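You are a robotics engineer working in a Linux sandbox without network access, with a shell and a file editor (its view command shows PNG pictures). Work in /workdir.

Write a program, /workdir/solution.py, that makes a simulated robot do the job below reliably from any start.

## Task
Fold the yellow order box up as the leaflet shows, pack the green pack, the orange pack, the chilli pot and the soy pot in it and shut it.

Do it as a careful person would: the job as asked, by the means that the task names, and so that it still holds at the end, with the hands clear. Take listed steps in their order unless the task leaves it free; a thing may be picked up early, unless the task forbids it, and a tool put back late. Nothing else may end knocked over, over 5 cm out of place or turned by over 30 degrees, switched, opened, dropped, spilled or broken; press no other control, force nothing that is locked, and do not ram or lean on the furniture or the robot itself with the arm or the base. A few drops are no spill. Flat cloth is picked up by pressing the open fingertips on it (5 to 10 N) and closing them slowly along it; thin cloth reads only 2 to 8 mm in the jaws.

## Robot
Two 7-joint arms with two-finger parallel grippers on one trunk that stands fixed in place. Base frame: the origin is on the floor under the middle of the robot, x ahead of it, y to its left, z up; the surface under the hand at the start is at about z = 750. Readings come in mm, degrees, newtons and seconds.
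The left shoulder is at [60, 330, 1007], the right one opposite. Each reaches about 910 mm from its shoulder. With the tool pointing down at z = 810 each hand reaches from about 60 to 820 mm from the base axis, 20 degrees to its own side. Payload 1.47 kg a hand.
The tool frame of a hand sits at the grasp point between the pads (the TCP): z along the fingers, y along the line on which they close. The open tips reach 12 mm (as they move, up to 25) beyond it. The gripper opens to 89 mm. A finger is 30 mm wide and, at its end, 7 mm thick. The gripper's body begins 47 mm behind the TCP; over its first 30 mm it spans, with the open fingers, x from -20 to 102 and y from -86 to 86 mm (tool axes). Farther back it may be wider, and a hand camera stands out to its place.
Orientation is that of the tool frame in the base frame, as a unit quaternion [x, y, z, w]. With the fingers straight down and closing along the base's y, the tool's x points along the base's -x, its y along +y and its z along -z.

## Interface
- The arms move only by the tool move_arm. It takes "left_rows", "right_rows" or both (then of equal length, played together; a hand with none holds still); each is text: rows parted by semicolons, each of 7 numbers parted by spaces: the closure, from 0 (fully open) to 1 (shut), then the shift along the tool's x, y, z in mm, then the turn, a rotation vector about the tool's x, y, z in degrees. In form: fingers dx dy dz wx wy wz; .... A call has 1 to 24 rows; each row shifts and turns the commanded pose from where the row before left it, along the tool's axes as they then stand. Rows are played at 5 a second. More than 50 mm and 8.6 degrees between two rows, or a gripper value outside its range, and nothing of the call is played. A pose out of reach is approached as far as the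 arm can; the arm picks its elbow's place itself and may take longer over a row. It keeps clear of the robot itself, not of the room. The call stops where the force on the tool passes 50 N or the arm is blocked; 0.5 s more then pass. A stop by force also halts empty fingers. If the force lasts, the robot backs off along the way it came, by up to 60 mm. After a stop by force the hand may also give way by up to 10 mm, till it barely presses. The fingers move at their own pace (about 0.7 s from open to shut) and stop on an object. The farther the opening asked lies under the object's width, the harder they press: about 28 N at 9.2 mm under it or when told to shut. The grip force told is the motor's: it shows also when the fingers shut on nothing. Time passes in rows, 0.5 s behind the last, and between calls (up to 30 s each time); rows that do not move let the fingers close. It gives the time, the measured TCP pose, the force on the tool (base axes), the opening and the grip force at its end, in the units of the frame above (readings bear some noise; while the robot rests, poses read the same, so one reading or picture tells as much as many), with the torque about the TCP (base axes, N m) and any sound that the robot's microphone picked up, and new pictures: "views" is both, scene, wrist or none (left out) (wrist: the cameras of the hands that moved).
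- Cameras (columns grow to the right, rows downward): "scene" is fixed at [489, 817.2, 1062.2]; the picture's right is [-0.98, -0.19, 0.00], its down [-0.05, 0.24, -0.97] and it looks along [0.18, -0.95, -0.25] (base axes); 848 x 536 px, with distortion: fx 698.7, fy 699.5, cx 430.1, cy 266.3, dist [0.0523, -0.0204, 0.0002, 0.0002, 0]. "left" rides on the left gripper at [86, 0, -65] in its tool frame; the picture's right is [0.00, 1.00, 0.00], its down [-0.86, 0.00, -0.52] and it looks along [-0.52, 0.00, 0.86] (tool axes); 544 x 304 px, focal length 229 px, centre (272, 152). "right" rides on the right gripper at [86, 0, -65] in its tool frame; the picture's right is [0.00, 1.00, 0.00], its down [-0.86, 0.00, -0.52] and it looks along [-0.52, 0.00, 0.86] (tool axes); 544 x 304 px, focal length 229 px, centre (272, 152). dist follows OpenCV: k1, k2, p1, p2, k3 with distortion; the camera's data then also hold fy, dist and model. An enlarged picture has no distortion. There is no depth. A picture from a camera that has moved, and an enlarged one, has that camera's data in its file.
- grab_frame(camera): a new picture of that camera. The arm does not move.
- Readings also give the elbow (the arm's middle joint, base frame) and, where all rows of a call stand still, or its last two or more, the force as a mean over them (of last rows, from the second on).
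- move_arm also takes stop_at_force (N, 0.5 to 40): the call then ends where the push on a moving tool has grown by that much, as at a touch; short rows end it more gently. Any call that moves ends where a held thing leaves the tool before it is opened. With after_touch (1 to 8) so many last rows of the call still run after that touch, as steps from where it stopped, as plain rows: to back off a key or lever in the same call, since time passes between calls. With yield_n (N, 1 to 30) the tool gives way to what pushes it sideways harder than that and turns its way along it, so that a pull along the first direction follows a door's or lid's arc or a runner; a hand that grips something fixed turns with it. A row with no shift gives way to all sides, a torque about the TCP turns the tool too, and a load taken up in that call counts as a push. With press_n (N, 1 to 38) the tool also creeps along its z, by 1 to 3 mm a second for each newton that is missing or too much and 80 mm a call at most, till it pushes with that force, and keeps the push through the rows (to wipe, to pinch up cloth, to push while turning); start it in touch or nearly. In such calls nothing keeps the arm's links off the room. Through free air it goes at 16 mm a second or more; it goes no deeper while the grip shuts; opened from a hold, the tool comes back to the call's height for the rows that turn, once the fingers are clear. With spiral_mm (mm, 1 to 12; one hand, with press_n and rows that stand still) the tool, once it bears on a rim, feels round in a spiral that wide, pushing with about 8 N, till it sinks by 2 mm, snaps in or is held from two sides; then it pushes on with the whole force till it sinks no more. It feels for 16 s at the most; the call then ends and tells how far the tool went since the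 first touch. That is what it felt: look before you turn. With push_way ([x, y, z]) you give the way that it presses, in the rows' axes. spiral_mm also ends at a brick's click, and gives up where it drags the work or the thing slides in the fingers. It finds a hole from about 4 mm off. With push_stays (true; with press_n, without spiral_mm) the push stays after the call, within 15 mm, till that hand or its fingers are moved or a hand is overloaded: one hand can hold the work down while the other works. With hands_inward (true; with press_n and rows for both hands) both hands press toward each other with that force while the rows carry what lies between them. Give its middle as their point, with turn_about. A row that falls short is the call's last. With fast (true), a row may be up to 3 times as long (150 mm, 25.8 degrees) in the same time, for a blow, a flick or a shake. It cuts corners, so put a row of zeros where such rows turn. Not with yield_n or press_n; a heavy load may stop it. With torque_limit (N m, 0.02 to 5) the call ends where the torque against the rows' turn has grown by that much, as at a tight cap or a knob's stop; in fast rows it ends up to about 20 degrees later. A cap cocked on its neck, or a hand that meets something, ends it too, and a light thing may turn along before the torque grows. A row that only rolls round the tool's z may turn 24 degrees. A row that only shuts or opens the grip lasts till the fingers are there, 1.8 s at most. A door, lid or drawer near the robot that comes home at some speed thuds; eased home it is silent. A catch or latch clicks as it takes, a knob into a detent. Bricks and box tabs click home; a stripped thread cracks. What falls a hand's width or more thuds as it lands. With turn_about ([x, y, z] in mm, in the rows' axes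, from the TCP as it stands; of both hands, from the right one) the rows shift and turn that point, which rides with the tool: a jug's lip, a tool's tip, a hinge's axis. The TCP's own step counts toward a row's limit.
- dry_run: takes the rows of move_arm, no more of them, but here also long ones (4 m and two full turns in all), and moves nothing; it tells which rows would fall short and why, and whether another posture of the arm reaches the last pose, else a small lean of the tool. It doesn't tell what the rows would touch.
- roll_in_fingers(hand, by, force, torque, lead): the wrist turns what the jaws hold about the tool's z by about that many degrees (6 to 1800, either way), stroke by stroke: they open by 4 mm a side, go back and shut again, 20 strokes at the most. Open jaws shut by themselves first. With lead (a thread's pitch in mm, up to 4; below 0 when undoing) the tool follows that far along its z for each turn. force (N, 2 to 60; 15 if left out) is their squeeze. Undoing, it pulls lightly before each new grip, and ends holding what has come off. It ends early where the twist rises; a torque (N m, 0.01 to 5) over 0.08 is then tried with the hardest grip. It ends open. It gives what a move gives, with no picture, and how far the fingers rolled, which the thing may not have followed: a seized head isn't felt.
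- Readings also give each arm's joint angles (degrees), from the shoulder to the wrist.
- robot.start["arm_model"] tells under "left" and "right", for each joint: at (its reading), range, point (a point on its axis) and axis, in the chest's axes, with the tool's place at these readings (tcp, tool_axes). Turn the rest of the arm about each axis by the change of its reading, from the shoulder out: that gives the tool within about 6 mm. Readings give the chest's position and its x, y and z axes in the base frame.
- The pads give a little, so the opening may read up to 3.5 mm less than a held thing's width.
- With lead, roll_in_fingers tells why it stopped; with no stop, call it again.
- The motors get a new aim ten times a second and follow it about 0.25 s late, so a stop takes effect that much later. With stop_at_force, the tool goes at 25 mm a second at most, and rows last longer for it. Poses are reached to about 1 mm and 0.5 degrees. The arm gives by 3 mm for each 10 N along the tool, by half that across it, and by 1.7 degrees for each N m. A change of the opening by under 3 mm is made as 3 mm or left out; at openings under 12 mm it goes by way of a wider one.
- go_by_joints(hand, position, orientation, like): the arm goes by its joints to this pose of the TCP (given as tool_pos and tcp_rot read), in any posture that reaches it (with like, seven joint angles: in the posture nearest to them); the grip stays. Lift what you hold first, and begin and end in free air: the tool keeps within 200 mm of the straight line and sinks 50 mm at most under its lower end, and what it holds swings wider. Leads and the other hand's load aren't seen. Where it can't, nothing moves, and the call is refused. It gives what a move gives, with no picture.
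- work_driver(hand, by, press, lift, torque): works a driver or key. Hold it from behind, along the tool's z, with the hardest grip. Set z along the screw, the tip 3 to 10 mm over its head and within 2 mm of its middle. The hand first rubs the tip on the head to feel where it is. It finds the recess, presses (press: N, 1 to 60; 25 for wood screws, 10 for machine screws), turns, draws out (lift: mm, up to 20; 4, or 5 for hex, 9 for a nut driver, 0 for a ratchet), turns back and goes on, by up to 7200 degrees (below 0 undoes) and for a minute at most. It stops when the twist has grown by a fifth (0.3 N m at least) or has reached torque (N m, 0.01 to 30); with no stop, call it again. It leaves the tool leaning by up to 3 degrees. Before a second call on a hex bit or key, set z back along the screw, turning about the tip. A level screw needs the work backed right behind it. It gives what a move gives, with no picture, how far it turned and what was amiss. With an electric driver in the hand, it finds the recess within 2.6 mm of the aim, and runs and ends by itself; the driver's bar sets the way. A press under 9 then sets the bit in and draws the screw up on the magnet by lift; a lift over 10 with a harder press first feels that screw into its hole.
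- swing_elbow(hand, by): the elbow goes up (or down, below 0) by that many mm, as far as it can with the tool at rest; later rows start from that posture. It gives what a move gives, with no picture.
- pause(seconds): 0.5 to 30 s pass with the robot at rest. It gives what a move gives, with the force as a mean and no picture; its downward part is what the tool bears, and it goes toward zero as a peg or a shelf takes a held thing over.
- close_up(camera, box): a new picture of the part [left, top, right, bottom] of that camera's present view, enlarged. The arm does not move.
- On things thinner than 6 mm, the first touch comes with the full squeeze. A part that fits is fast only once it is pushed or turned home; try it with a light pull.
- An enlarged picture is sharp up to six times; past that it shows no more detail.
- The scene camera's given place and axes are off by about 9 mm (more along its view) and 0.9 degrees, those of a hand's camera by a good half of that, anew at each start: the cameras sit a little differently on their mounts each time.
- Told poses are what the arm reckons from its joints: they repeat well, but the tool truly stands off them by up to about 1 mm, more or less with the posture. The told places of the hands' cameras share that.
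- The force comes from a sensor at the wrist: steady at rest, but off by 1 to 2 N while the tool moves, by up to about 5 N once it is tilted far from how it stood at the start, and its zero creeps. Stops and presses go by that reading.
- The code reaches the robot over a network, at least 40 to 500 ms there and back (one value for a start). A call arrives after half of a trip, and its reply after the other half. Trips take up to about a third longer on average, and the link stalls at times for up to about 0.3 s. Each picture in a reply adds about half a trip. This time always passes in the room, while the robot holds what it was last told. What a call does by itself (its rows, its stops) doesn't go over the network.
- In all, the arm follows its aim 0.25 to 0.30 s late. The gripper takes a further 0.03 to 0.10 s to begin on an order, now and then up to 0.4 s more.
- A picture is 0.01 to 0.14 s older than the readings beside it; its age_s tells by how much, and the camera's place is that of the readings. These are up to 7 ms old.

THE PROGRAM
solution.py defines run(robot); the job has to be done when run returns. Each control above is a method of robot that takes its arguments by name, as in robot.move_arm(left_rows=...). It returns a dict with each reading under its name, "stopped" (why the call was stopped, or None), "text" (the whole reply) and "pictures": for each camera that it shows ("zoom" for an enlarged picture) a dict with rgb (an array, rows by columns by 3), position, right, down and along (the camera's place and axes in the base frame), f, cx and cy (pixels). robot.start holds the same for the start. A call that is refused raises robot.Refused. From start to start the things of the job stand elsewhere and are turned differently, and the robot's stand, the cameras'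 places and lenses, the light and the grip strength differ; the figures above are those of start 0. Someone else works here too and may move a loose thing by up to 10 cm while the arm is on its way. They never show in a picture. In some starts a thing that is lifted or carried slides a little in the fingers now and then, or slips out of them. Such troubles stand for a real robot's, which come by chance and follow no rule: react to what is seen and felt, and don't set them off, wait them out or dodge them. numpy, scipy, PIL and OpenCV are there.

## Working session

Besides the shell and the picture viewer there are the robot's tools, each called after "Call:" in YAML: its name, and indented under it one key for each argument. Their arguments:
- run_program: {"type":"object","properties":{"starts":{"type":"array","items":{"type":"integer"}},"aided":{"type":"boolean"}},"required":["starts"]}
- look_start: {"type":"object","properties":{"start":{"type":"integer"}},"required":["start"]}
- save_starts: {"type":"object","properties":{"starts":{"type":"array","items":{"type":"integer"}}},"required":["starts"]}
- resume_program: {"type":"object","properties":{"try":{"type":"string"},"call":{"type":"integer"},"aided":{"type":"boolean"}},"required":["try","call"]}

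Start 0 reads:
clock: 0.0
left_tool_pos: [372.2, 123.2, 1084.1]
left_tcp_rot: [-0.002, 1.0, -0.001, 0.0]
left_force: [0.0, 0.0, 0.0]
left_wrist_torque: [0.0, 0.0, 0.0]
left_opening: 88.8
left_finger_force: 0.1
left_joint angles: [60.8, -22.0, -22.0, 117.8, -8.1, 82.8, -138.5]
left_elbow: [45.0, 396.0, 1297.0]
right_tool_pos: [415.1, -204.8, 1024.0]
right_tcp_rot: [0.0, 1.0, 0.0, 0.0]
right_force: [0.0, 0.0, 0.0]
right_wrist_torque: [0.0, 0.0, 0.0]
right_opening: 88.8
right_finger_force: 0.1
right_joint angles: [79.6, -32.6, -48.3, 126.2, -24.3, 78.0, -138.5]
right_elbow: [74.7, -463.1, 1273.1]
chest position: [-0.0, 0.0, 1007.1]
chest axes: [[1.0, 0.0004, 0.0], [-0.0004, 1.0, 0.0], [0.0, 0.0, 1.0]]
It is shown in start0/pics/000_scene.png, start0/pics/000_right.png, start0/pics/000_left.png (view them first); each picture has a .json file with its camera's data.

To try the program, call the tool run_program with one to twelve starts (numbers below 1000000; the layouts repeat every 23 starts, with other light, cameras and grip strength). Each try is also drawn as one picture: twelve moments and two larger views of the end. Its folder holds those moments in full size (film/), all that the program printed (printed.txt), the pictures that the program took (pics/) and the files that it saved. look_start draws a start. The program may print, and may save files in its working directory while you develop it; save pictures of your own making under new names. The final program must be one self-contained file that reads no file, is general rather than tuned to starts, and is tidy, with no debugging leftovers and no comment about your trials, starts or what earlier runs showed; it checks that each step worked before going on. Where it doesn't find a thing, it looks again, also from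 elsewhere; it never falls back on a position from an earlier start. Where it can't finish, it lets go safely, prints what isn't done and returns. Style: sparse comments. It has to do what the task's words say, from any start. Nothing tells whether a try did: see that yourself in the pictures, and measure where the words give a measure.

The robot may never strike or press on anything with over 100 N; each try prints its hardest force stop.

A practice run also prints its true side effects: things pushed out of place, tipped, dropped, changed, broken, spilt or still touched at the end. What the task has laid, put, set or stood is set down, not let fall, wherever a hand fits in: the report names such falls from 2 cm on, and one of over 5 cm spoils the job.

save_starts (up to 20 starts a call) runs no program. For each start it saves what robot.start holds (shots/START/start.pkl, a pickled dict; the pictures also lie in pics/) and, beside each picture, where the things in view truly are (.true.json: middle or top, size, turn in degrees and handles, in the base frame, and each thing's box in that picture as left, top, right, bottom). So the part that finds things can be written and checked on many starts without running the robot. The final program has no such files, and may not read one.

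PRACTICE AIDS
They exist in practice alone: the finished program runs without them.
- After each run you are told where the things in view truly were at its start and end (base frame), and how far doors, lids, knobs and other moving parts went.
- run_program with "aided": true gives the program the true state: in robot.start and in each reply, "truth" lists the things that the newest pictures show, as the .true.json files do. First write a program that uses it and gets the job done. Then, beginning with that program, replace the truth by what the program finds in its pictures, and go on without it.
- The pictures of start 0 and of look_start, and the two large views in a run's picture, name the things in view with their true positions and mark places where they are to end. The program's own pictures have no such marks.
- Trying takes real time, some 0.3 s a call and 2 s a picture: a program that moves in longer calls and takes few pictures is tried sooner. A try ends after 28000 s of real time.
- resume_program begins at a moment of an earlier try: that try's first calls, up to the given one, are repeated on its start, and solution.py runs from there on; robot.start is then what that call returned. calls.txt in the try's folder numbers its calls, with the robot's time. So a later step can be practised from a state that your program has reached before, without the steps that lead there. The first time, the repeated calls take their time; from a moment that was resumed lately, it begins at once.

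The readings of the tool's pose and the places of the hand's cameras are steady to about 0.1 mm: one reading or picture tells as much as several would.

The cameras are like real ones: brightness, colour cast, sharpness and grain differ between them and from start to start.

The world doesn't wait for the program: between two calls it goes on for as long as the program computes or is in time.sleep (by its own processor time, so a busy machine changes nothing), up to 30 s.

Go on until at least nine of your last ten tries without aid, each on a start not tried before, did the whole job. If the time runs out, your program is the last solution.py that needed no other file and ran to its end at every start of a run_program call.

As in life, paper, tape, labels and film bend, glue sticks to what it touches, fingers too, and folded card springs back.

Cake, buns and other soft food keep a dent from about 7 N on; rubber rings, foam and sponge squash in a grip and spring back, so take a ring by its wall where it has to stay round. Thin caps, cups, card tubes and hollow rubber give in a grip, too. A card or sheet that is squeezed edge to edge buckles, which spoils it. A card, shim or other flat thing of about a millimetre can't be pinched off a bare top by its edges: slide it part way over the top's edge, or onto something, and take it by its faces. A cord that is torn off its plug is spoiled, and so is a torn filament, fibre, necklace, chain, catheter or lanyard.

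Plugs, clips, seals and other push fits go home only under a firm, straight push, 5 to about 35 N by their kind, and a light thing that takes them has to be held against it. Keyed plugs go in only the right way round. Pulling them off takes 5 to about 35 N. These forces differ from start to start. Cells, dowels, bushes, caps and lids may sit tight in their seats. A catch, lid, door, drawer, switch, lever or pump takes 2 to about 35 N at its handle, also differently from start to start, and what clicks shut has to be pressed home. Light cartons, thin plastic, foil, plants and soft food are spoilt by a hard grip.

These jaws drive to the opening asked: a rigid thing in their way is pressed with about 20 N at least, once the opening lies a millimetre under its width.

```bash
cd /workdir; ls -laR . | head -50; cat start0/pics/*.json; nproc; free -g
```

```text
.:
total 16
drwxr-xr-x  4 agent agent 4096 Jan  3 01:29 .
drwxr-xr-x 22 root  root  4096 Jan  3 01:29 ..
drwxr-xr-x  2 agent agent 4096 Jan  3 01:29 pics
drwxr-xr-x  3 agent agent 4096 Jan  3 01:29 start0

./pics:
total 8
drwxr-xr-x 2 agent agent 4096 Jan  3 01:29 .
drwxr-xr-x 4 agent agent 4096 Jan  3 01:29 ..

./start0:
total 12
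drwxr-xr-x 3 agent agent 4096 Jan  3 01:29 .
drwxr-xr-x 4 agent agent 4096 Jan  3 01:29 ..
drwxr-xr-x 2 agent agent 4096 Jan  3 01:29 pics

./start0/pics:
total 1028
drwxr-xr-x 2 agent agent   4096 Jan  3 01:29 .
drwxr-xr-x 3 agent agent   4096 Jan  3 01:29 ..
-rw-r--r-- 1 agent agent    195 Jan  1  1970 000_left.json
-rw-r--r-- 1 agent agent 273010 Jan  1  1970 000_left.png
-rw-r--r-- 1 agent agent    191 Jan  1  1970 000_right.json
-rw-r--r-- 1 agent agent 210549 Jan  1  1970 000_right.png
-rw-r--r-- 1 agent agent    275 Jan  1  1970 000_scene.json
-rw-r--r-- 1 agent agent 540829 Jan  1  1970 000_scene.png
{"position": [285.8, 123.6, 1148.6], "right": [-0.0029, 1.0, -0.0019], "down": [0.8557, 0.0034, 0.5174], "along": [0.5174, -0.0001, -0.8557], "f": 228.8, "cx": 272.0, "cy": 152.0, "age_s": 0.028}{"position": [329.8, -204.7, 1089.1], "right": [-0.0001, 1.0, 0.0002], "down": [0.8559, 0.0, 0.5172], "along": [0.5172, 0.0001, -0.8559], "f": 228.8, "cx": 272.0, "cy": 152.0, "age_s": 0.029}{"position": [489.0, 817.2, 1062.2], "right": [-0.9823, -0.1875, 0.0], "down": [-0.0463, 0.2424, -0.9691], "along": [0.1817, -0.9519, -0.2467], "f": 698.7, "cx": 430.1, "cy": 266.3, "fy": 699.5, "dist": [0.0523, -0.0204, 0.0002, 0.0002, 0], "model": "radial", "age_s": 0.037}2
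               total        used        free      shared  buff/cache   available
Mem:               3           0           3           0           0           3
Swap:              0           0           0
```

View /workdir/start0/pics/000_scene.png

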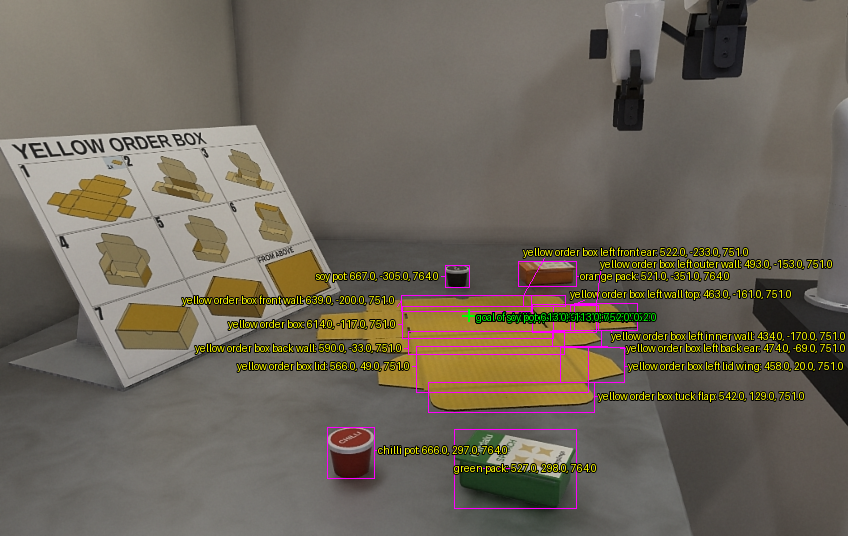

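View /workdir/start0/pics/000_right.png

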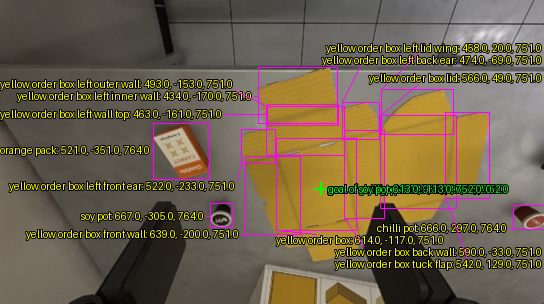

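View /workdir/start0/pics/000_left.png

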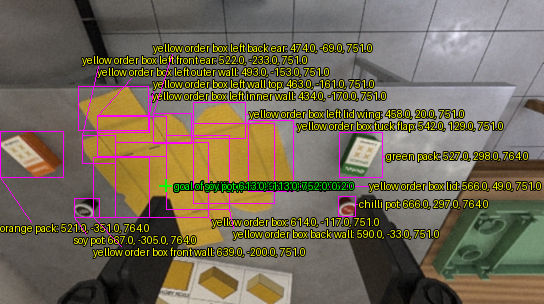

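Call:
save_starts:
  starts: [0,1,2,3,4,5,6,7,8,9,10,11,12,13,14,15,16,17,18,19]

```text
shots/0: start.pkl, pics/000_scene.true.json, pics/000_right.true.json, pics/000_left.true.json
shots/1: start.pkl, pics/000_scene.true.json, pics/000_right.true.json, pics/000_left.true.json
shots/2: start.pkl, pics/000_scene.true.json, pics/000_right.true.json, pics/000_left.true.json
shots/3: start.pkl, pics/000_scene.true.json, pics/000_right.true.json, pics/000_left.true.json
shots/4: start.pkl, pics/000_scene.true.json, pics/000_right.true.json, pics/000_left.true.json
shots/5: start.pkl, pics/000_scene.true.json, pics/000_right.true.json, pics/000_left.true.json
shots/6: start.pkl, pics/000_scene.true.json, pics/000_right.true.json, pics/000_left.true.json
shots/7: start.pkl, pics/000_scene.true.json, pics/000_right.true.json, pics/000_left.true.json
shots/8: start.pkl, pics/000_scene.true.json, pics/000_right.true.json, pics/000_left.true.json
shots/9: start.pkl, pics/000_scene.true.json, pics/000_right.true.json, pics/000_left.true.json
shots/10: start.pkl, pics/000_scene.true.json, pics/000_right.true.json, pics/000_left.true.json
shots/11: start.pkl, pics/000_scene.true.json, pics/000_right.true.json, pics/000_left.true.json
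shots/12: start.pkl, pics/000_scene.true.json, pics/000_right.true.json, pics/000_left.true.json
shots/13: start.pkl, pics/000_scene.true.json, pics/000_right.true.json, pics/000_left.true.json
shots/14: start.pkl, pics/000_scene.true.json, pics/000_right.true.json, pics/000_left.true.json
shots/15: start.pkl, pics/000_scene.true.json, pics/000_right.true.json, pics/000_left.true.json
shots/16: start.pkl, pics/000_scene.true.json, pics/000_right.true.json, pics/000_left.true.json
shots/17: start.pkl, pics/000_scene.true.json, pics/000_right.true.json, pics/000_left.true.json
shots/18: start.pkl, pics/000_scene.true.json, pics/000_right.true.json, pics/000_left.true.json
shots/19: start.pkl, pics/000_scene.true.json, pics/000_right.true.json, pics/000_left.true.json
```

```bash
cd /workdir; ls -R shots | head -30; cat shots/0/pics/*scene*.true.json; python3 -c "
import pickle
d=pickle.load(open('shots/0/start.pkl','rb'))
for k,v in d.items():
    if k!='pictures': print(k,v)
"; python3 -V; pip list 2>/dev/null
```

```text
shots:
0
1
10
11
12
13
14
15
16
17
18
19
2
3
4
5
6
7
8
9

shots/0:
pics
start.pkl

shots/0/pics:
000_left.json
000_left.png
000_left.true.json
{"time_s": 0.0, "things": [{"name": "yellow order box", "centre": [614.0, -117.0, 751.0], "size": [196.0, 117.0, 2.0], "yaw": 16.0, "tilt": 0, "foot_top_z": [750.0, 752.0], "box": [402, 306, 553, 338]}, {"name": "green pack", "centre": [527.0, 298.0, 764.0], "size": [50.0, 84.0, 29.0], "yaw": -103.0, "tilt": 0, "foot_top_z": [750.0, 779.0], "box": [454, 429, 576, 508]}, {"name": "yellow order box inside", "top": [613.0, -113.0, 752.0], "size": [157.0, 91.0], "yaw": 16.0}, {"name": "orange pack", "centre": [521.0, -351.0, 764.0], "size": [50.0, 84.0, 29.0], "yaw": -71.0, "tilt": 0, "foot_top_z": [750.0, 779.0], "box":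 [518, 261, 576, 286]}, {"name": "chilli pot", "centre": [666.0, 297.0, 764.0], "size": [40.0, 40.0, 29.0], "yaw": -119.0, "tilt": 0, "foot_top_z": [750.0, 779.0], "box": [327, 427, 374, 478]}, {"name": "soy pot", "centre": [667.0, -305.0, 764.0], "size": [40.0, 40.0, 29.0], "yaw": -76.0, "tilt": 0, "foot_top_z": [750.0, 779.0], "box": [445, 265, 469, 287]}, {"name": "yellow order box left inner wall", "centre": [434.0, -170.0, 751.0], "handles": [[414.0, -176.0, 751.0]], "moves": "turns", "axis": [-0.28, 0.96, 0.0], "pivot": [461.0, -162.0, 751.0], "now": 0.0, "shut_open": [90.0, 0.0], "box": [574, 303, 637, 330]}, {"name": "yellow order box left wall top", "centre": [463.0, -161.0, 751.0], "moves": "turns", "axis": [-0.28, 0.96, 0.0], "pivot": [465.0, -161.0, 751.0], "now": 0.0, "shut_open": [90.0, 0.0], "box": [570, 305, 598, 330]}, {"name": "yellow order box left outer wall", "centre": [493.0, -153.0, 751.0], "moves": "turns", "axis": [-0.28, 0.96, 0.0], "pivot": [520.0, -144.0, 751.0], "now": -0.0, "shut_open": [90.0, 0.0], "box": [532, 304, 596, 332]}, {"name": "yellow order box left front ear", "centre": [522.0, -233.0, 751.0], "handles": [[501.0, -235.0, 751.0]], "moves": "turns", "axis": [-0.28, 0.96, 0.0], "pivot": [547.0, -228.0, 751.0], "now": -0.0, "shut_open": [90.0, 0.0], "box": [523, 295, 565, 306]}, {"name": "yellow order box left back ear", "centre": [474.0, -69.0, 751.0], "handles": [[455.0, -79.0, 751.0]], "moves": "turns", "axis": [-0.28, 0.96, 0.0], "pivot": [498.0, -60.0, 751.0], "now": 0.0, "shut_open": [90.0, 0.0], "box": [552, 330, 601, 346]}, {"name": "yellow order box front wall", "centre": [639.0, -200.0, 751.0], "moves": "turns", "axis": [-0.96, -0.28, 0.0], "pivot": [631.0, -173.0, 751.0], "now": 0.0, "shut_open": [90.0, 0.0], "box": [401,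 295, 531, 311]}, {"name": "yellow order box left lid wing", "centre": [458.0, 20.0, 751.0], "handles": [[436.0, 26.0, 751.0]], "moves": "turns", "axis": [-0.28, 0.96, 0.0], "pivot": [479.0, 23.0, 751.0], "now": 0.0, "shut_open": [90.0, 0.0], "box": [560, 347, 624, 382]}, {"name": "yellow order box back wall", "centre": [590.0, -33.0, 751.0], "moves": "turns", "axis": [0.96, 0.28, 0.0], "pivot": [598.0, -61.0, 751.0], "now": -0.0, "shut_open": [90.0, 0.0], "box": [408, 331, 564, 354]}, {"name": "yellow order box tuck flap", "centre": [542.0, 129.0, 751.0], "handles": [[537.0, 145.0, 751.0]], "moves": "turns", "axis": [0.96, 0.28, 0.0], "pivot": [549.0, 104.0, 751.0], "now": -0.0, "shut_open": [90.0, 0.0], "box": [428, 382, 594, 412]}, {"name": "yellow order box lid", "centre": [566.0, 49.0, 751.0], "moves": "turns", "axis": [0.96, 0.28, 0.0], "pivot": [582.0, -6.0, 751.0], "now": 0.0, "shut_open": [90.0, 0.0], "box": [416, 346, 588, 392]}]}stopped None
text clock: 0.0
left_tool_pos: [372.2, 123.2, 1084.1]
left_tcp_rot: [-0.002, 1.0, -0.001, 0.0]
left_force: [0.0, 0.0, 0.0]
left_wrist_torque: [0.0, 0.0, 0.0]
left_opening: 88.8
left_finger_force: 0.1
left_joint angles: [60.8, -22.0, -22.0, 117.8, -8.1, 82.8, -138.5]
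left_elbow: [45.0, 396.0, 1297.0]
right_tool_pos: [415.1, -204.8, 1024.0]
right_tcp_rot: [0.0, 1.0, 0.0, 0.0]
right_force: [0.0, 0.0, 0.0]
right_wrist_torque: [0.0, 0.0, 0.0]
right_opening: 88.8
right_finger_force: 0.1
right_joint angles: [79.6, -32.6, -48.3, 126.2, -24.3, 78.0, -138.5]
right_elbow: [74.7, -463.1, 1273.1]
chest position: [-0.0, 0.0, 1007.1]
chest axes: [[1.0, 0.0004, 0.0], [-0.0004, 1.0, 0.0], [0.0, 0.0, 1.0]]
clock 0.0
left_tool_pos [372.2, 123.2, 1084.1]
left_tcp_rot [-0.002, 1.0, -0.001, 0.0]
left_force [0.0, 0.0, 0.0]
left_wrist_torque [0.0, 0.0, 0.0]
left_opening 88.8
left_finger_force 0.1
left_joint angles [60.8, -22.0, -22.0, 117.8, -8.1, 82.8, -138.5]
left_elbow [45.0, 396.0, 1297.0]
right_tool_pos [415.1, -204.8, 1024.0]
right_tcp_rot [0.0, 1.0, 0.0, 0.0]
right_force [0.0, 0.0, 0.0]
right_wrist_torque [0.0, 0.0, 0.0]
right_opening 88.8
right_finger_force 0.1
right_joint angles [79.6, -32.6, -48.3, 126.2, -24.3, 78.0, -138.5]
right_elbow [74.7, -463.1, 1273.1]
chest position [-0.0, 0.0, 1007.1]
chest axes [[1.0, 0.0004, 0.0], [-0.0004, 1.0, 0.0], [0.0, 0.0, 1.0]]
arm_model {'left': {'at': [60.83, -22.04, -21.97, 117.76, -8.07, 82.79, -138.47], 'range': [[-175.0, 175.0], [-116.0, 118.0], [-175.0, 175.0], [-3.0, 181.0], [-175.0, 175.0], [-95.0, 178.0], [-175.0, 175.0]], 'point': [[60.0, 330.0, 0.0], [60.0, 330.0, 0.0], [6.4, 426.0, 271.6], [45.5, 396.2, 289.9], [315.1, 173.7, 323.6], [315.1, 173.7, 323.6], [372.2, 123.3, 226.8]], 'axis': [[0.0, 0.0, -1.0], [0.8732, 0.4874, 0.0], [0.1829, -0.3277, -0.9269], [0.6407, 0.7548, -0.1404], [-0.7451, 0.6554, 0.1236], [0.6604, 0.7509, -0.0012], [-0.0006, 0.0021, 1.0]], 'slides': [False, False, False, False, False, False, False], 'tcp': [372.3, 123.0, 77.0], 'tool_axes': [[-1.0, -0.0035, -0.0006], [-0.0035,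 1.0, -0.0021], [0.0006, -0.0021, -1.0]]}, 'right': {'at': [79.55, -32.61, -48.25, 126.18, -24.28, 77.99, -138.46], 'range': [[-175.0, 175.0], [-116.0, 118.0], [-175.0, 175.0], [-3.0, 181.0], [-175.0, 175.0], [-95.0, 178.0], [-175.0, 175.0]], 'point': [[60.0, -330.0, 0.0], [60.0, -330.0, 0.0], [31.4, -485.3, 246.8], [75.2, -463.4, 265.6], [358.0, -255.3, 263.6], [358.0, -255.3, 263.6], [414.9, -204.8, 166.7]], 'axis': [[0.0, 0.0, 1.0], [-0.9834, 0.1813, 0.0], [-0.0977, -0.53, 0.8423], [-0.5409, 0.7388, 0.4021], [0.732, 0.6489, -0.2077], [-0.6634, 0.7482, -0.0002], [0.0005, 0.0001, -1.0]], 'slides': [False, False, False, False, False, False, False], 'tcp': [415.0, -204.8, 16.9], 'tool_axes': [[-1.0, -0.0003, -0.0005], [-0.0003, 1.0, 0.0001], [0.0005, 0.0001, -1.0]]}}
Python 3.13.15
```

```bash
cd /workdir; ls shots/0/pics; python3 -c "
import json,glob
for s in range(20):
    seen={}
    for f in glob.glob(f'shots/{s}/pics/*.true.json'):
        for t in json.load(open(f))['things']: seen[t['name']]=t
    print(s,len(seen))
    for n in ['yellow order box','yellow order box inside','green pack','orange pack','chilli pot','soy pot']:
        t=seen.get(n)
        if t: print('   ',n,t.get('centre',t.get('top')),t['size'],t['yaw'])
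    print('   ', [n for n in seen if not n.startswith('yellow') and n not in ('green pack','orange pack','chilli pot','soy pot')])
"
python3 -c "
import cv2,scipy,numpy,PIL;print(cv2.__version__,scipy.__version__,numpy.__version__,PIL.__version__)
import matplotlib"; python3 -c "import mujoco"
```

```text
000_left.json
000_left.png
000_left.true.json
000_right.json
000_right.png
000_right.true.json
000_scene.json
000_scene.png
000_scene.true.json
0 16
    yellow order box [614.0, -117.0, 751.0] [196.0, 117.0, 2.0] 16.0
    yellow order box inside [613.0, -113.0, 752.0] [157.0, 91.0] 16.0
    green pack [527.0, 298.0, 764.0] [50.0, 84.0, 29.0] -103.0
    orange pack [521.0, -351.0, 764.0] [50.0, 84.0, 29.0] -71.0
    chilli pot [666.0, 297.0, 764.0] [40.0, 40.0, 29.0] -119.0
    soy pot [667.0, -305.0, 764.0] [40.0, 40.0, 29.0] -76.0
    []
1 16
    yellow order box [465.0, -111.0, 751.0] [196.0, 117.0, 2.0] -67.0
    yellow order box inside [469.0, -109.0, 752.0] [157.0, 91.0] -67.0
    green pack [431.0, 215.0, 764.0] [50.0, 84.0, 29.0] -92.0
    orange pack [447.0, -406.0, 764.0] [50.0, 84.0, 29.0] -82.0
    chilli pot [585.0, 243.0, 764.0] [40.0, 40.0, 29.0] -112.0
    soy pot [563.0, -361.0, 764.0] [40.0, 40.0, 29.0] -86.0
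    []
2 16
    yellow order box [578.0, 7.0, 751.0] [196.0, 117.0, 2.0] -72.0
    yellow order box inside [581.0, 9.0, 752.0] [157.0, 91.0] -72.0
    green pack [574.0, 370.0, 764.0] [50.0, 84.0, 29.0] -93.0
    orange pack [572.0, -253.0, 764.0] [50.0, 84.0, 29.0] -82.0
    chilli pot [687.0, 326.0, 764.0] [40.0, 40.0, 29.0] -64.0
    soy pot [707.0, -308.0, 764.0] [40.0, 40.0, 29.0] -113.0
    []
3 16
    yellow order box [479.0, 8.0, 751.0] [196.0, 117.0, 2.0] -119.0
    yellow order box inside [483.0, 6.0, 752.0] [157.0, 91.0] -119.0
    green pack [441.0, 305.0, 764.0] [50.0, 84.0, 29.0] -61.0
    orange pack [426.0, -329.0, 764.0] [50.0, 84.0, 29.0] -90.0
    chilli pot [536.0, 291.0, 764.0] [40.0, 40.0, 29.0] -81.0
    soy pot [560.0, -303.0, 764.0] [40.0, 40.0, 29.0] -79.0
    []
4 16
    yellow order box [535.0, -71.0, 751.0] [196.0, 117.0, 2.0] -137.0
    yellow order box inside [538.0, -74.0, 752.0] [157.0, 91.0] -137.0
    green pack [503.0, 264.0, 764.0] [50.0, 84.0, 29.0] -73.0
    orange pack [490.0, -355.0, 764.0] [50.0, 84.0, 29.0] -95.0
    chilli pot [602.0, 249.0, 764.0] [40.0, 40.0, 29.0] -114.0
    soy pot [634.0, -379.0, 764.0] [40.0, 40.0, 29.0] -113.0
    []
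5 16
    yellow order box [489.0, -76.0, 751.0] [196.0, 117.0, 2.0] -63.0
    yellow order box inside [493.0, -75.0, 752.0] [157.0, 91.0] -63.0
    green pack [425.0, 264.0, 764.0] [50.0, 84.0, 29.0] -89.0
    orange pack [443.0, -301.0, 764.0] [50.0, 84.0, 29.0] -115.0
    chilli pot [545.0, 316.0, 764.0] [40.0, 40.0, 29.0] -77.0
    soy pot [591.0, -357.0, 764.0] [40.0, 40.0, 29.0] -58.0
    []
6 16
    yellow order box [521.0, -105.0, 751.0] [196.0, 117.0, 2.0] -37.0
    yellow order box inside [523.0, -102.0, 752.0] [157.0, 91.0] -37.0
    green pack [476.0, 271.0, 764.0] [50.0, 84.0, 29.0] -88.0
    orange pack [504.0, -332.0, 764.0] [50.0, 84.0, 29.0] -81.0
    chilli pot [626.0, 304.0, 764.0] [40.0, 40.0, 29.0] -85.0
    soy pot [627.0, -317.0, 764.0] [40.0, 40.0, 29.0] -81.0
    []
7 16
    yellow order box [404.0, 35.0, 751.0] [196.0, 117.0, 2.0] -91.0
    yellow order box inside [408.0, 35.0, 752.0] [157.0, 91.0] -91.0
    green pack [376.0, 365.0, 764.0] [50.0, 84.0, 29.0] -74.0
    orange pack [400.0, -248.0, 764.0] [50.0, 84.0, 29.0] -84.0
    chilli pot [490.0, 389.0, 764.0] [40.0, 40.0, 29.0] -97.0
    soy pot [499.0, -221.0, 764.0] [40.0, 40.0, 29.0] -116.0
    []
8 16
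    yellow order box [388.0, 69.0, 751.0] [196.0, 117.0, 2.0] -88.0
    yellow order box inside [392.0, 69.0, 752.0] [157.0, 91.0] -88.0
    green pack [367.0, 392.0, 764.0] [50.0, 84.0, 29.0] -78.0
    orange pack [420.0, -227.0, 764.0] [50.0, 84.0, 29.0] -80.0
    chilli pot [528.0, 388.0, 764.0] [40.0, 40.0, 29.0] -76.0
    soy pot [509.0, -259.0, 764.0] [40.0, 40.0, 29.0] -109.0
    []
9 16
    yellow order box [375.0, -196.0, 751.0] [196.0, 117.0, 2.0] -118.0
    yellow order box inside [379.0, -198.0, 752.0] [157.0, 91.0] -118.0
    green pack [404.0, 162.0, 764.0] [50.0, 84.0, 29.0] -102.0
    orange pack [409.0, -417.0, 764.0] [50.0, 84.0, 29.0] -61.0
    chilli pot [517.0, 186.0, 764.0] [40.0, 40.0, 29.0] -85.0
    soy pot [545.0, -458.0, 764.0] [40.0, 40.0, 29.0] -103.0
    []
10 16
    yellow order box [545.0, -35.0, 751.0] [196.0, 117.0, 2.0] -52.0
    yellow order box inside [548.0, -33.0, 752.0] [157.0, 91.0] -52.0
    green pack [527.0, 304.0, 764.0] [50.0, 84.0, 29.0] -87.0
    orange pack [540.0, -308.0, 764.0] [50.0, 84.0, 29.0] -81.0
    chilli pot [665.0, 292.0, 764.0] [40.0, 40.0, 29.0] -94.0
    soy pot [690.0, -356.0, 764.0] [40.0, 40.0, 29.0] -83.0
    []
11 16
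    yellow order box [463.0, -54.0, 751.0] [196.0, 117.0, 2.0] -98.0
    yellow order box inside [467.0, -55.0, 752.0] [157.0, 91.0] -98.0
    green pack [458.0, 266.0, 764.0] [50.0, 84.0, 29.0] -79.0
    orange pack [462.0, -354.0, 764.0] [50.0, 84.0, 29.0] -81.0
    chilli pot [578.0, 300.0, 764.0] [40.0, 40.0, 29.0] -102.0
    soy pot [580.0, -314.0, 764.0] [40.0, 40.0, 29.0] -89.0
    []
12 16
    yellow order box [563.0, -90.0, 751.0] [196.0, 117.0, 2.0] -109.0
    yellow order box inside [567.0, -92.0, 752.0] [157.0, 91.0] -109.0
    green pack [574.0, 252.0, 764.0] [50.0, 84.0, 29.0] -99.0
    orange pack [604.0, -354.0, 764.0] [50.0, 84.0, 29.0] -105.0
    chilli pot [716.0, 268.0, 764.0] [40.0, 40.0, 29.0] -53.0
    soy pot [704.0, -352.0, 764.0] [40.0, 40.0, 29.0] -103.0
    []
13 16
    yellow order box [567.0, 32.0, 751.0] [196.0, 117.0, 2.0] -98.0
    yellow order box inside [571.0, 32.0, 752.0] [157.0, 91.0] -98.0
    green pack [517.0, 317.0, 764.0] [50.0, 84.0, 29.0] -77.0
    orange pack [537.0, -335.0, 764.0] [50.0, 84.0, 29.0] -116.0
    chilli pot [674.0, 298.0, 764.0] [40.0, 40.0, 29.0] -80.0
    soy pot [646.0, -359.0, 764.0] [40.0, 40.0, 29.0] -61.0
    []
14 16
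    yellow order box [558.0, 54.0, 751.0] [196.0, 117.0, 2.0] -106.0
    yellow order box inside [562.0, 53.0, 752.0] [157.0, 91.0] -106.0
    green pack [603.0, 325.0, 764.0] [50.0, 84.0, 29.0] -109.0
    orange pack [571.0, -281.0, 764.0] [50.0, 84.0, 29.0] -127.0
    chilli pot [705.0, 361.0, 764.0] [40.0, 40.0, 29.0] -100.0
    soy pot [708.0, -264.0, 764.0] [40.0, 40.0, 29.0] -94.0
    []
15 16
    yellow order box [462.0, -15.0, 751.0] [196.0, 117.0, 2.0] -93.0
    yellow order box inside [466.0, -15.0, 752.0] [157.0, 91.0] -93.0
    green pack [469.0, 332.0, 764.0] [50.0, 84.0, 29.0] -81.0
    orange pack [470.0, -276.0, 764.0] [50.0, 84.0, 29.0] -63.0
    chilli pot [644.0, 312.0, 764.0] [40.0, 40.0, 29.0] -120.0
    soy pot [597.0, -294.0, 764.0] [40.0, 40.0, 29.0] -87.0
    []
16 12
    yellow order box [590.0, -25.0, 751.0] [196.0, 117.0, 2.0] -124.0
    yellow order box inside [594.0, -27.0, 752.0] [157.0, 91.0] -124.0
    green pack [600.0, 264.0, 764.0] [50.0, 84.0, 29.0] -64.0
    orange pack [606.0, -394.0, 764.0] [50.0, 84.0, 29.0] -101.0
    chilli pot [692.0, 256.0, 764.0] [40.0, 40.0, 29.0] -91.0
    soy pot [705.0, -406.0, 764.0] [40.0, 40.0, 29.0] -98.0
    []
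17 16
    yellow order box [446.0, -88.0, 751.0] [196.0, 117.0, 2.0] -54.0
    yellow order box inside [449.0, -86.0, 752.0] [157.0, 91.0] -54.0
    green pack [423.0, 210.0, 764.0] [50.0, 84.0, 29.0] -98.0
    orange pack [433.0, -429.0, 764.0] [50.0, 84.0, 29.0] -97.0
    chilli pot [581.0, 218.0, 764.0] [40.0, 40.0, 29.0] -96.0
    soy pot [584.0, -457.0, 764.0] [40.0, 40.0, 29.0] -80.0
    []
18 16
    yellow order box [574.0, -153.0, 751.0] [196.0, 117.0, 2.0] -88.0
    yellow order box inside [578.0, -153.0, 752.0] [157.0, 91.0] -88.0
    green pack [541.0, 204.0, 764.0] [50.0, 84.0, 29.0] -86.0
    orange pack [528.0, -431.0, 764.0] [50.0, 84.0, 29.0] -101.0
    chilli pot [645.0, 212.0, 764.0] [40.0, 40.0, 29.0] -77.0
    soy pot [687.0, -407.0, 764.0] [40.0, 40.0, 29.0] -111.0
    []
19 16
    yellow order box [620.0, -182.0, 751.0] [196.0, 117.0, 2.0] -89.0
    yellow order box inside [624.0, -182.0, 752.0] [157.0, 91.0] -89.0
    green pack [575.0, 209.0, 764.0] [50.0, 84.0, 29.0] -76.0
    orange pack [612.0, -455.0, 764.0] [50.0, 84.0, 29.0] -99.0
    chilli pot [718.0, 188.0, 764.0] [40.0, 40.0, 29.0] -61.0
    soy pot [729.0, -454.0, 764.0] [40.0, 40.0, 29.0] -87.0
    []
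4.12.0 1.16.1 2.3.5 12.3.0Traceback (most recent call last):
  File "<string>", line 3, in <module>
    import matplotlib
ModuleNotFoundError: No module named 'matplotlib'
```

```bash
cd /workdir; mkdir -p tmp; python3 -c "
import pickle,numpy as np
from PIL import Image
ims=[]
for s in range(20):
    d=pickle.load(open(f'shots/{s}/start.pkl','rb'))
    ims.append(np.array(Image.fromarray(d['pictures']['scene']['rgb']).resize((424,268))))
rows=[np.hstack(ims[i*4:i*4+4]) for i in range(5)]
Image.fromarray(np.vstack(rows)).save('tmp/all.png')
d=pickle.load(open(f'shots/0/start.pkl','rb'))
Image.fromarray(d['pictures']['scene']['rgb'][110:400,0:360]).resize((1440,1160),Image.LANCZOS).save('tmp/leaf.png')
"
```

```text
(no output)
```

View /workdir/tmp/all.png

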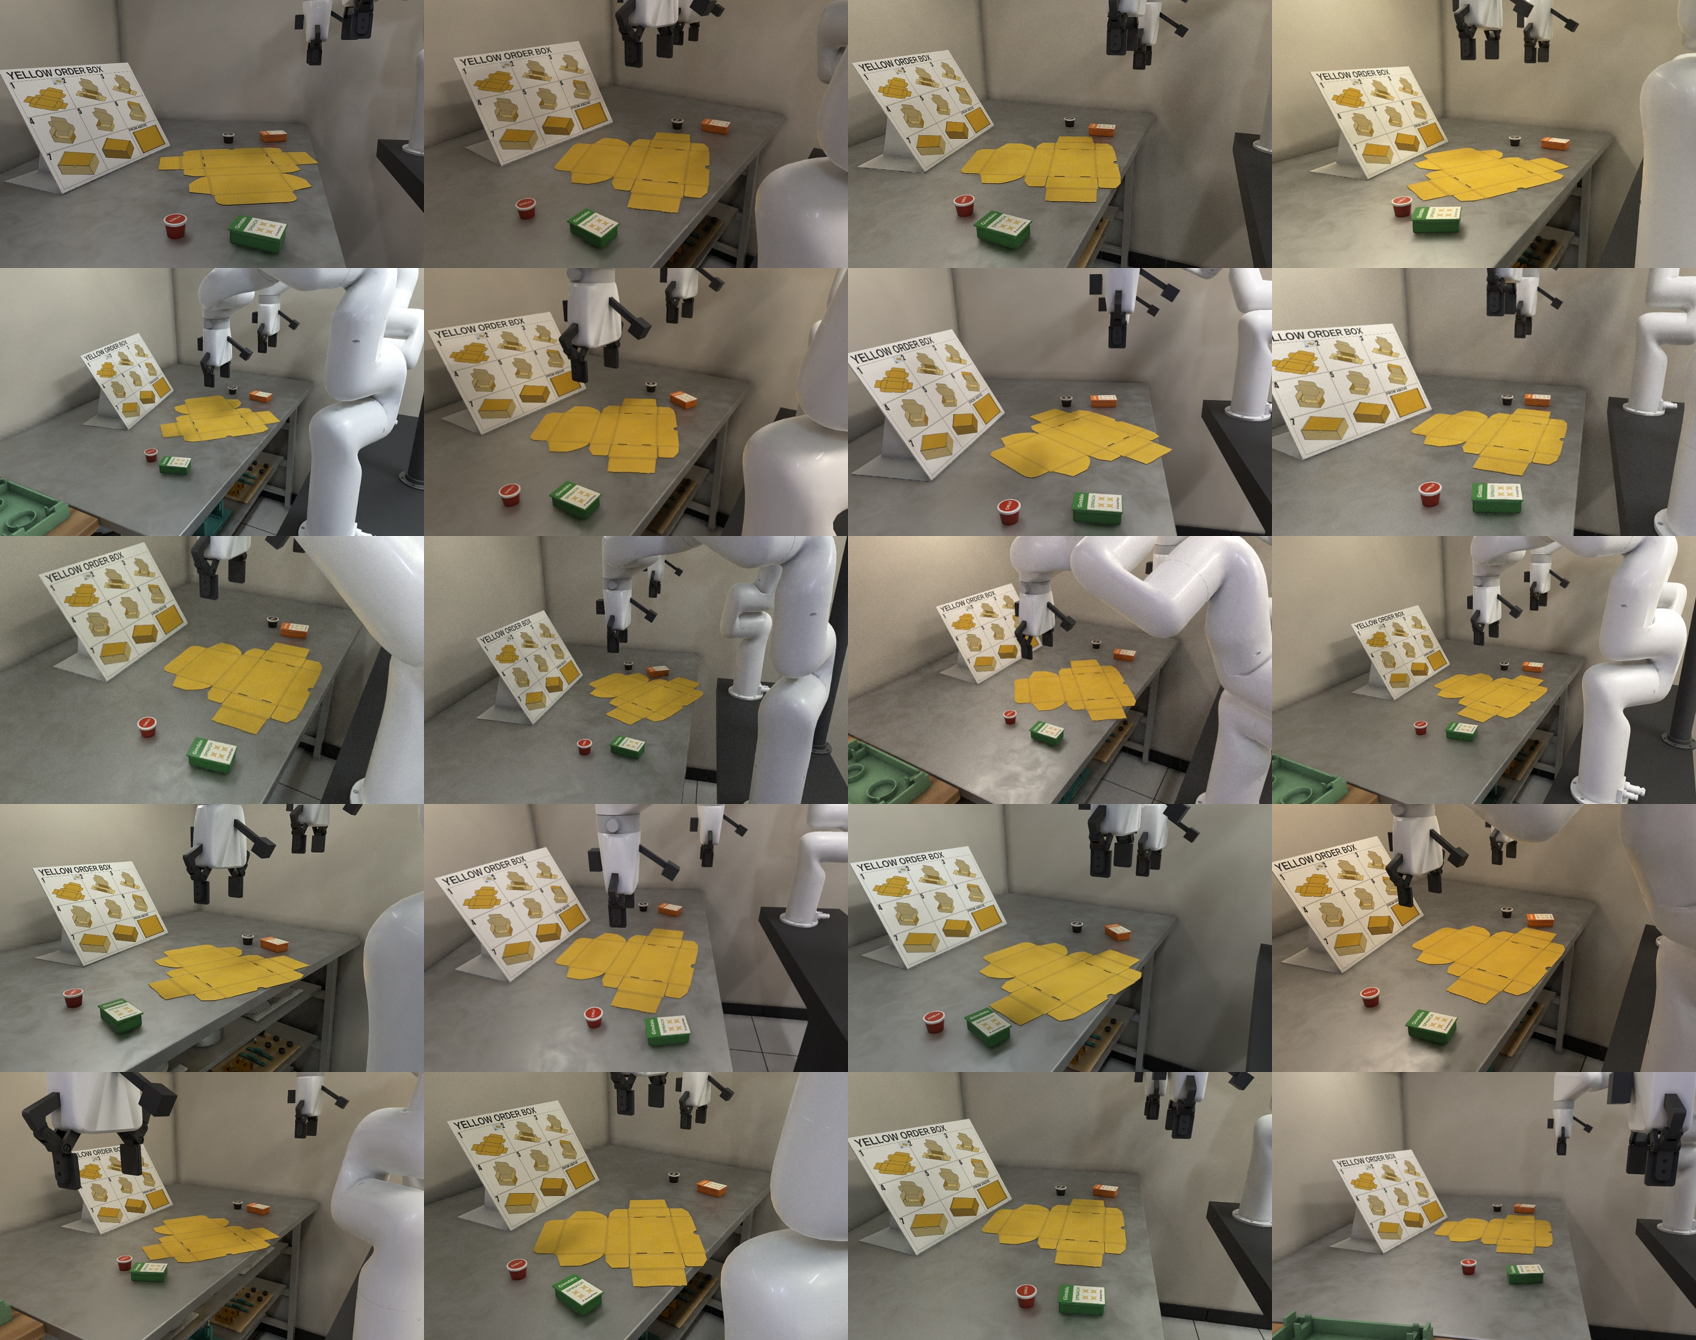

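View /workdir/tmp/leaf.png

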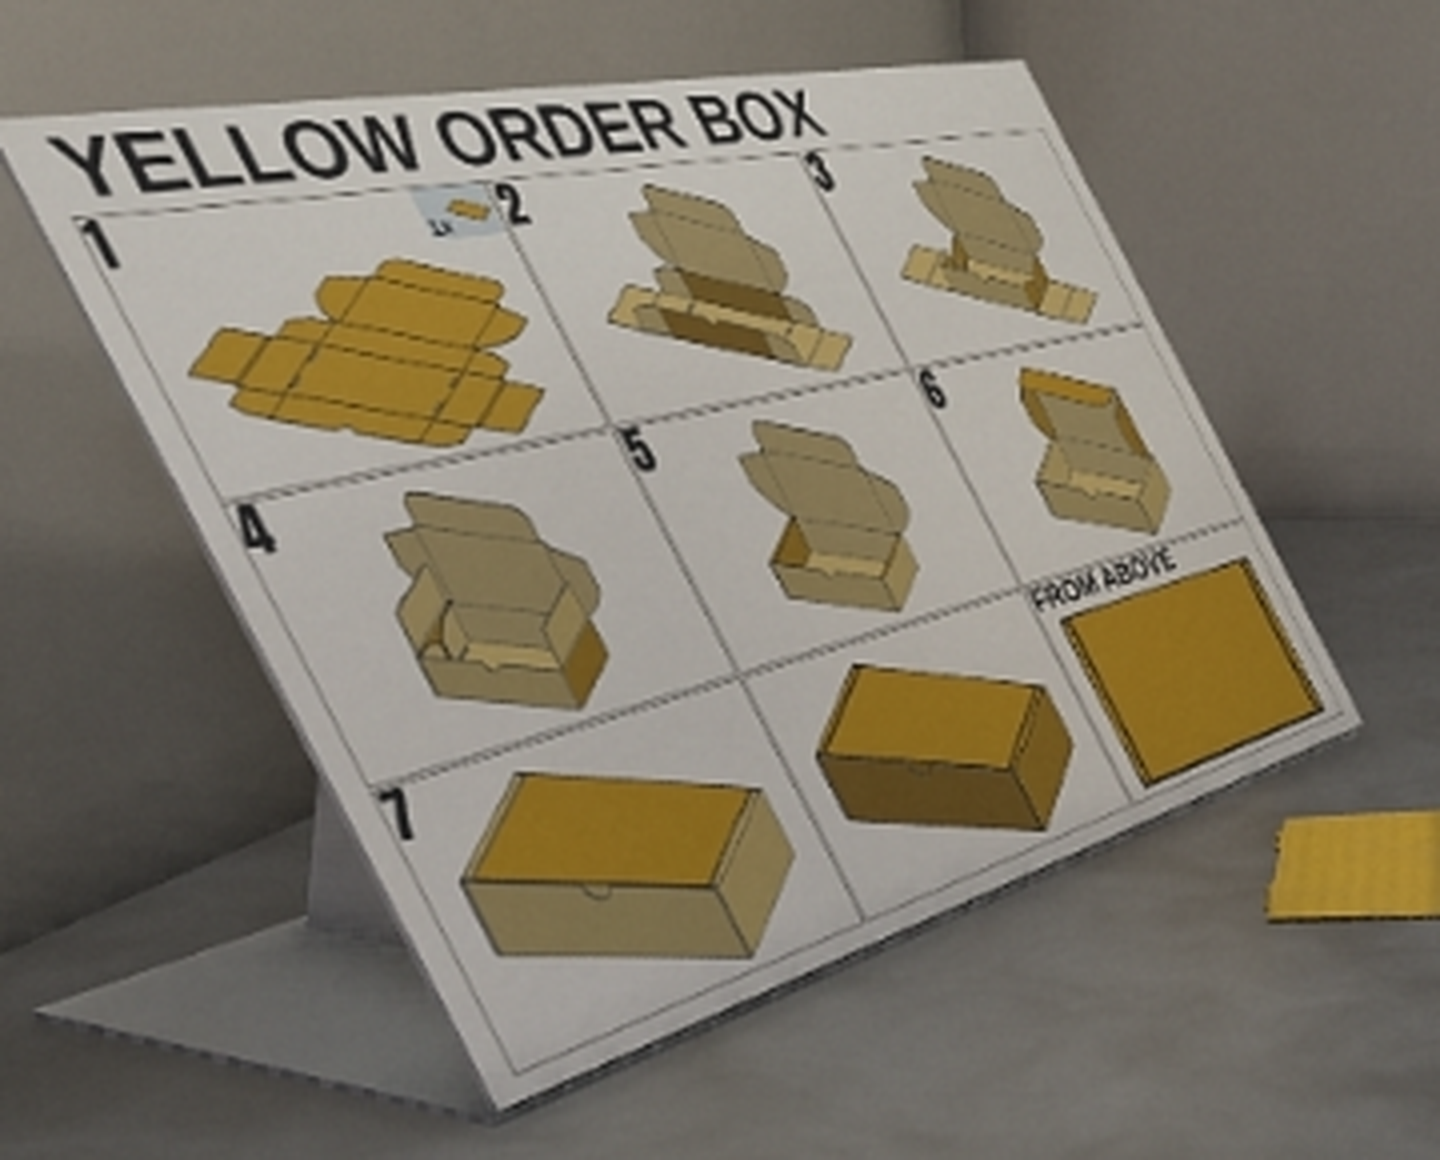

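```bash
cd /workdir; python3 -c "import mujoco; print(mujoco.__version__)"; python3 -m pip list 2>/dev/null; ls $(python3 -c "import numpy,os;print(os.path.dirname(os.path.dirname(numpy.__file__)))"); which gcc g++ cc
python3 -c "
import json,glob,numpy as np
acc={}
for s in range(20):
    seen={}
    for f in glob.glob(f'shots/{s}/pics/*.true.json'):
        for t in json.load(open(f))['things']: seen[t['name']]=t
    b=seen['yellow order box']; c=np.array(b['centre']); a=np.radians(b['yaw'])
    R=np.array([[np.cos(a),-np.sin(a),0],[np.sin(a),np.cos(a),0],[0,0,1]])
    for n,t in seen.items():
        if n.startswith('yellow'):
            for k in ('centre','pivot','top'):
                if k in t: acc.setdefault((n,k),[]).append(R.T@(np.array(t[k])-c))
            if 'handles' in t: acc.setdefault((n,'h'),[]).append(R.T@(np.array(t['handles'][0])-c))
            if 'axis' in t: acc.setdefault((n,'ax'),[]).append(R.T@(np.array(t['axis'])))
for k,v in acc.items(): print(k,len(v),np.mean(v,0).round(1),np.std(v,0).round(1))
"
```

```text
3.10.0
OpenGL
PIL
__pycache__
absl
absl_py-2.2.2.dist-info
etils
etils-1.12.0.dist-info
fsspec
fsspec-2024.12.0.dist-info
glfw
glfw-2.10.0.dist-info
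importlib_resources
importlib_resources-6.4.4.dist-info
mujoco
mujoco-3.10.0.dist-info
mujoco.libs
numpy
numpy-2.3.5.dist-info
numpy.libs
pillow-12.3.0.dist-info
pillow.libs
pyopengl-3.1.10.dist-info
scipy
scipy-1.16.1.dist-info
scipy.libs
typing_extensions-4.15.0.dist-info
typing_extensions.py
zipp
zipp-3.21.0.dist-info
('yellow order box', 'centre') 20 [0. 0. 0.] [0. 0. 0.]
('yellow order box inside', 'top') 20 [-0.   4.1  1. ] [0.4 0.3 0. ]
('yellow order box left inner wall', 'centre') 15 [-188.1    0.     0. ] [0.5 1.  0. ]
('yellow order box left inner wall', 'pivot') 15 [-160.   -0.    0.] [0.4 0.9 0. ]
('yellow order box left inner wall', 'h') 15 [-2.085e+02  1.000e-01  0.000e+00] [0.5 1.2 0. ]
('yellow order box left inner wall', 'ax') 15 [0. 1. 0.] [0. 0. 0.]
('yellow order box left wall top', 'centre') 17 [-157.8   -0.     0. ] [0.5 0.8 0. ]
('yellow order box left wall top', 'pivot') 17 [-155.3   -0.     0. ] [0.4 0.8 0. ]
('yellow order box left wall top', 'ax') 17 [0. 1. 0.] [0. 0. 0.]
('yellow order box left outer wall', 'centre') 19 [-1.27e+02 -1.00e-01  0.00e+00] [0.3 0.8 0. ]
('yellow order box left outer wall', 'pivot') 19 [-98.3  -0.    0. ] [0.5 0.8 0. ]
('yellow order box left outer wall', 'ax') 19 [0. 1. 0.] [0. 0. 0.]
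('yellow order box left front ear', 'centre') 15 [-121.5  -85.7    0. ] [0.7 0.8 0. ]
('yellow order box left front ear', 'pivot') 15 [-95.9 -87.7   0. ] [0.6 0.8 0. ]
('yellow order box left front ear', 'h') 15 [-142.3  -81.7    0. ] [0.6 0.8 0. ]
('yellow order box left front ear', 'ax') 15 [0. 1. 0.] [0. 0. 0.]
('yellow order box left back ear', 'centre') 12 [-121.5   85.8    0. ] [0.4 0.7 0. ]
('yellow order box left back ear', 'pivot') 12 [-95.8  87.6   0. ] [0.3 0.6 0. ]
('yellow order box left back ear', 'h') 12 [-142.1   81.6    0. ] [0.4 0.9 0. ]
('yellow order box left back ear', 'ax') 12 [0. 1. 0.] [0. 0. 0.]
('yellow order box front wall', 'centre') 15 [  0.1 -86.8   0. ] [0.6 0.4 0. ]
('yellow order box front wall', 'pivot') 15 [ -0.  -58.6   0. ] [0.5 0.3 0. ]
('yellow order box front wall', 'ax') 15 [-1.  0.  0.] [0. 0. 0.]
('yellow order box left lid wing', 'centre') 7 [-110.7  175.4    0. ] [0.8 0.5 0. ]
('yellow order box left lid wing', 'pivot') 7 [-89.5 172.3   0. ] [0.8 0.5 0. ]
('yellow order box left lid wing', 'h') 7 [-130.3  187.8    0. ] [0.8 0.7 0. ]
('yellow order box left lid wing', 'ax') 7 [0. 1. 0.] [0. 0. 0.]
('yellow order box back wall', 'centre') 5 [ 0.1 87.2  0. ] [0.4 0.2 0. ]
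('yellow order box back wall', 'pivot') 5 [-0.  58.2  0. ] [0.  0.2 0. ]
('yellow order box back wall', 'ax') 5 [1. 0. 0.] [0. 0. 0.]
('yellow order box tuck flap', 'centre') 2 [  0.  255.8   0. ] [1.4 0.5 0. ]
('yellow order box tuck flap', 'pivot') 2 [ -0.3 230.3   0. ] [1.3 0.1 0. ]
('yellow order box tuck flap', 'h') 2 [-2.000e-01  2.731e+02  0.000e+00] [1.6 0.  0. ]
('yellow order box tuck flap', 'ax') 2 [ 1. -0.  0.] [0. 0. 0.]
('yellow order box lid', 'centre') 2 [  0.2 173.    0. ] [0.6 0.2 0. ]
('yellow order box lid', 'pivot') 2 [  0.3 115.2   0. ] [0.5 0.4 0. ]
('yellow order box lid', 'ax') 2 [ 1. -0.  0.] [0. 0. 0.]
('yellow order box right inner wall', 'centre') 16 [188.1   0.2   0. ] [0.3 0.9 0. ]
('yellow order box right inner wall', 'pivot') 16 [160.1   0.2   0. ] [0.4 0.8 0. ]
('yellow order box right inner wall', 'h') 16 [208.5   0.    0. ] [0.4 1.1 0. ]
('yellow order box right inner wall', 'ax') 16 [-0. -1.  0.] [0. 0. 0.]
('yellow order box right wall top', 'centre') 17 [1.577e+02 1.000e-01 0.000e+00] [0.4 0.8 0. ]
('yellow order box right wall top', 'pivot') 17 [ 1.552e+02 -1.000e-01  0.000e+00] [0.4 0.9 0. ]
('yellow order box right wall top', 'ax') 17 [-0. -1.  0.] [0. 0. 0.]
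('yellow order box right outer wall', 'centre') 17 [127.   0.   0.] [0.4 0.9 0. ]
('yellow order box right outer wall', 'pivot') 17 [98.3 -0.   0. ] [0.3 0.6 0. ]
('yellow order box right outer wall', 'ax') 17 [-0. -1.  0.] [0. 0. 0.]
('yellow order box right front ear', 'centre') 17 [121.6 -85.5   0. ] [0.7 0.7 0. ]
('yellow order box right front ear', 'pivot') 17 [ 96.  -87.5   0. ] [0.6 0.6 0. ]
('yellow order box right front ear', 'h') 17 [142.4 -81.5   0. ] [0.7 0.8 0. ]
('yellow order box right front ear', 'ax') 17 [-0. -1.  0.] [0. 0. 0.]
('yellow order box right back ear', 'centre') 13 [121.4  85.5   0. ] [0.6 0.7 0. ]
('yellow order box right back ear', 'pivot') 13 [95.7 87.6  0. ] [0.5 0.6 0. ]
('yellow order box right back ear', 'h') 13 [142.3  81.7   0. ] [0.5 0.8 0. ]
('yellow order box right back ear', 'ax') 13 [ 0. -1.  0.] [0. 0. 0.]
('yellow order box right lid wing', 'centre') 7 [111.  174.9   0. ] [1.2 0.6 0. ]
('yellow order box right lid wing', 'pivot') 7 [ 89.9 171.9   0. ] [0.9 0.5 0. ]
('yellow order box right lid wing', 'h') 7 [131.  187.3   0. ] [0.9 0.7 0. ]
('yellow order box right lid wing', 'ax') 7 [-0. -1.  0.] [0. 0. 0.]which: no gcc in (/usr/local/sbin:/usr/local/bin:/usr/sbin:/usr/bin:/sbin:/bin)
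which: no g++ in (/usr/local/sbin:/usr/local/bin:/usr/sbin:/usr/bin:/sbin:/bin)
which: no cc in (/usr/local/sbin:/usr/local/bin:/usr/sbin:/usr/bin:/sbin:/bin)
```

Call:
save_starts:
  starts: [20,21,22,23,24,25,26,27,28,29,30,31,32,33,34,35,36,37,38,39]

```text
shots/20: start.pkl, pics/000_scene.true.json, pics/000_right.true.json, pics/000_left.true.json
shots/21: start.pkl, pics/000_scene.true.json, pics/000_right.true.json, pics/000_left.true.json
shots/22: start.pkl, pics/000_scene.true.json, pics/000_right.true.json, pics/000_left.true.json
shots/23: start.pkl, pics/000_scene.true.json, pics/000_right.true.json, pics/000_left.true.json
shots/24: start.pkl, pics/000_scene.true.json, pics/000_right.true.json, pics/000_left.true.json
shots/25: start.pkl, pics/000_scene.true.json, pics/000_right.true.json, pics/000_left.true.json
shots/26: start.pkl, pics/000_scene.true.json, pics/000_right.true.json, pics/000_left.true.json
shots/27: start.pkl, pics/000_scene.true.json, pics/000_right.true.json, pics/000_left.true.json
shots/28: start.pkl, pics/000_scene.true.json, pics/000_right.true.json, pics/000_left.true.json
shots/29: start.pkl, pics/000_scene.true.json, pics/000_right.true.json, pics/000_left.true.json
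shots/30: start.pkl, pics/000_scene.true.json, pics/000_right.true.json, pics/000_left.true.json
shots/31: start.pkl, pics/000_scene.true.json, pics/000_right.true.json, pics/000_left.true.json
shots/32: start.pkl, pics/000_scene.true.json, pics/000_right.true.json, pics/000_left.true.json
shots/33: start.pkl, pics/000_scene.true.json, pics/000_right.true.json, pics/000_left.true.json
shots/34: start.pkl, pics/000_scene.true.json, pics/000_right.true.json, pics/000_left.true.json
shots/35: start.pkl, pics/000_scene.true.json, pics/000_right.true.json, pics/000_left.true.json
shots/36: start.pkl, pics/000_scene.true.json, pics/000_right.true.json, pics/000_left.true.json
shots/37: start.pkl, pics/000_scene.true.json, pics/000_right.true.json, pics/000_left.true.json
shots/38: start.pkl, pics/000_scene.true.json, pics/000_right.true.json, pics/000_left.true.json
shots/39: start.pkl, pics/000_scene.true.json, pics/000_right.true.json, pics/000_left.true.json
```

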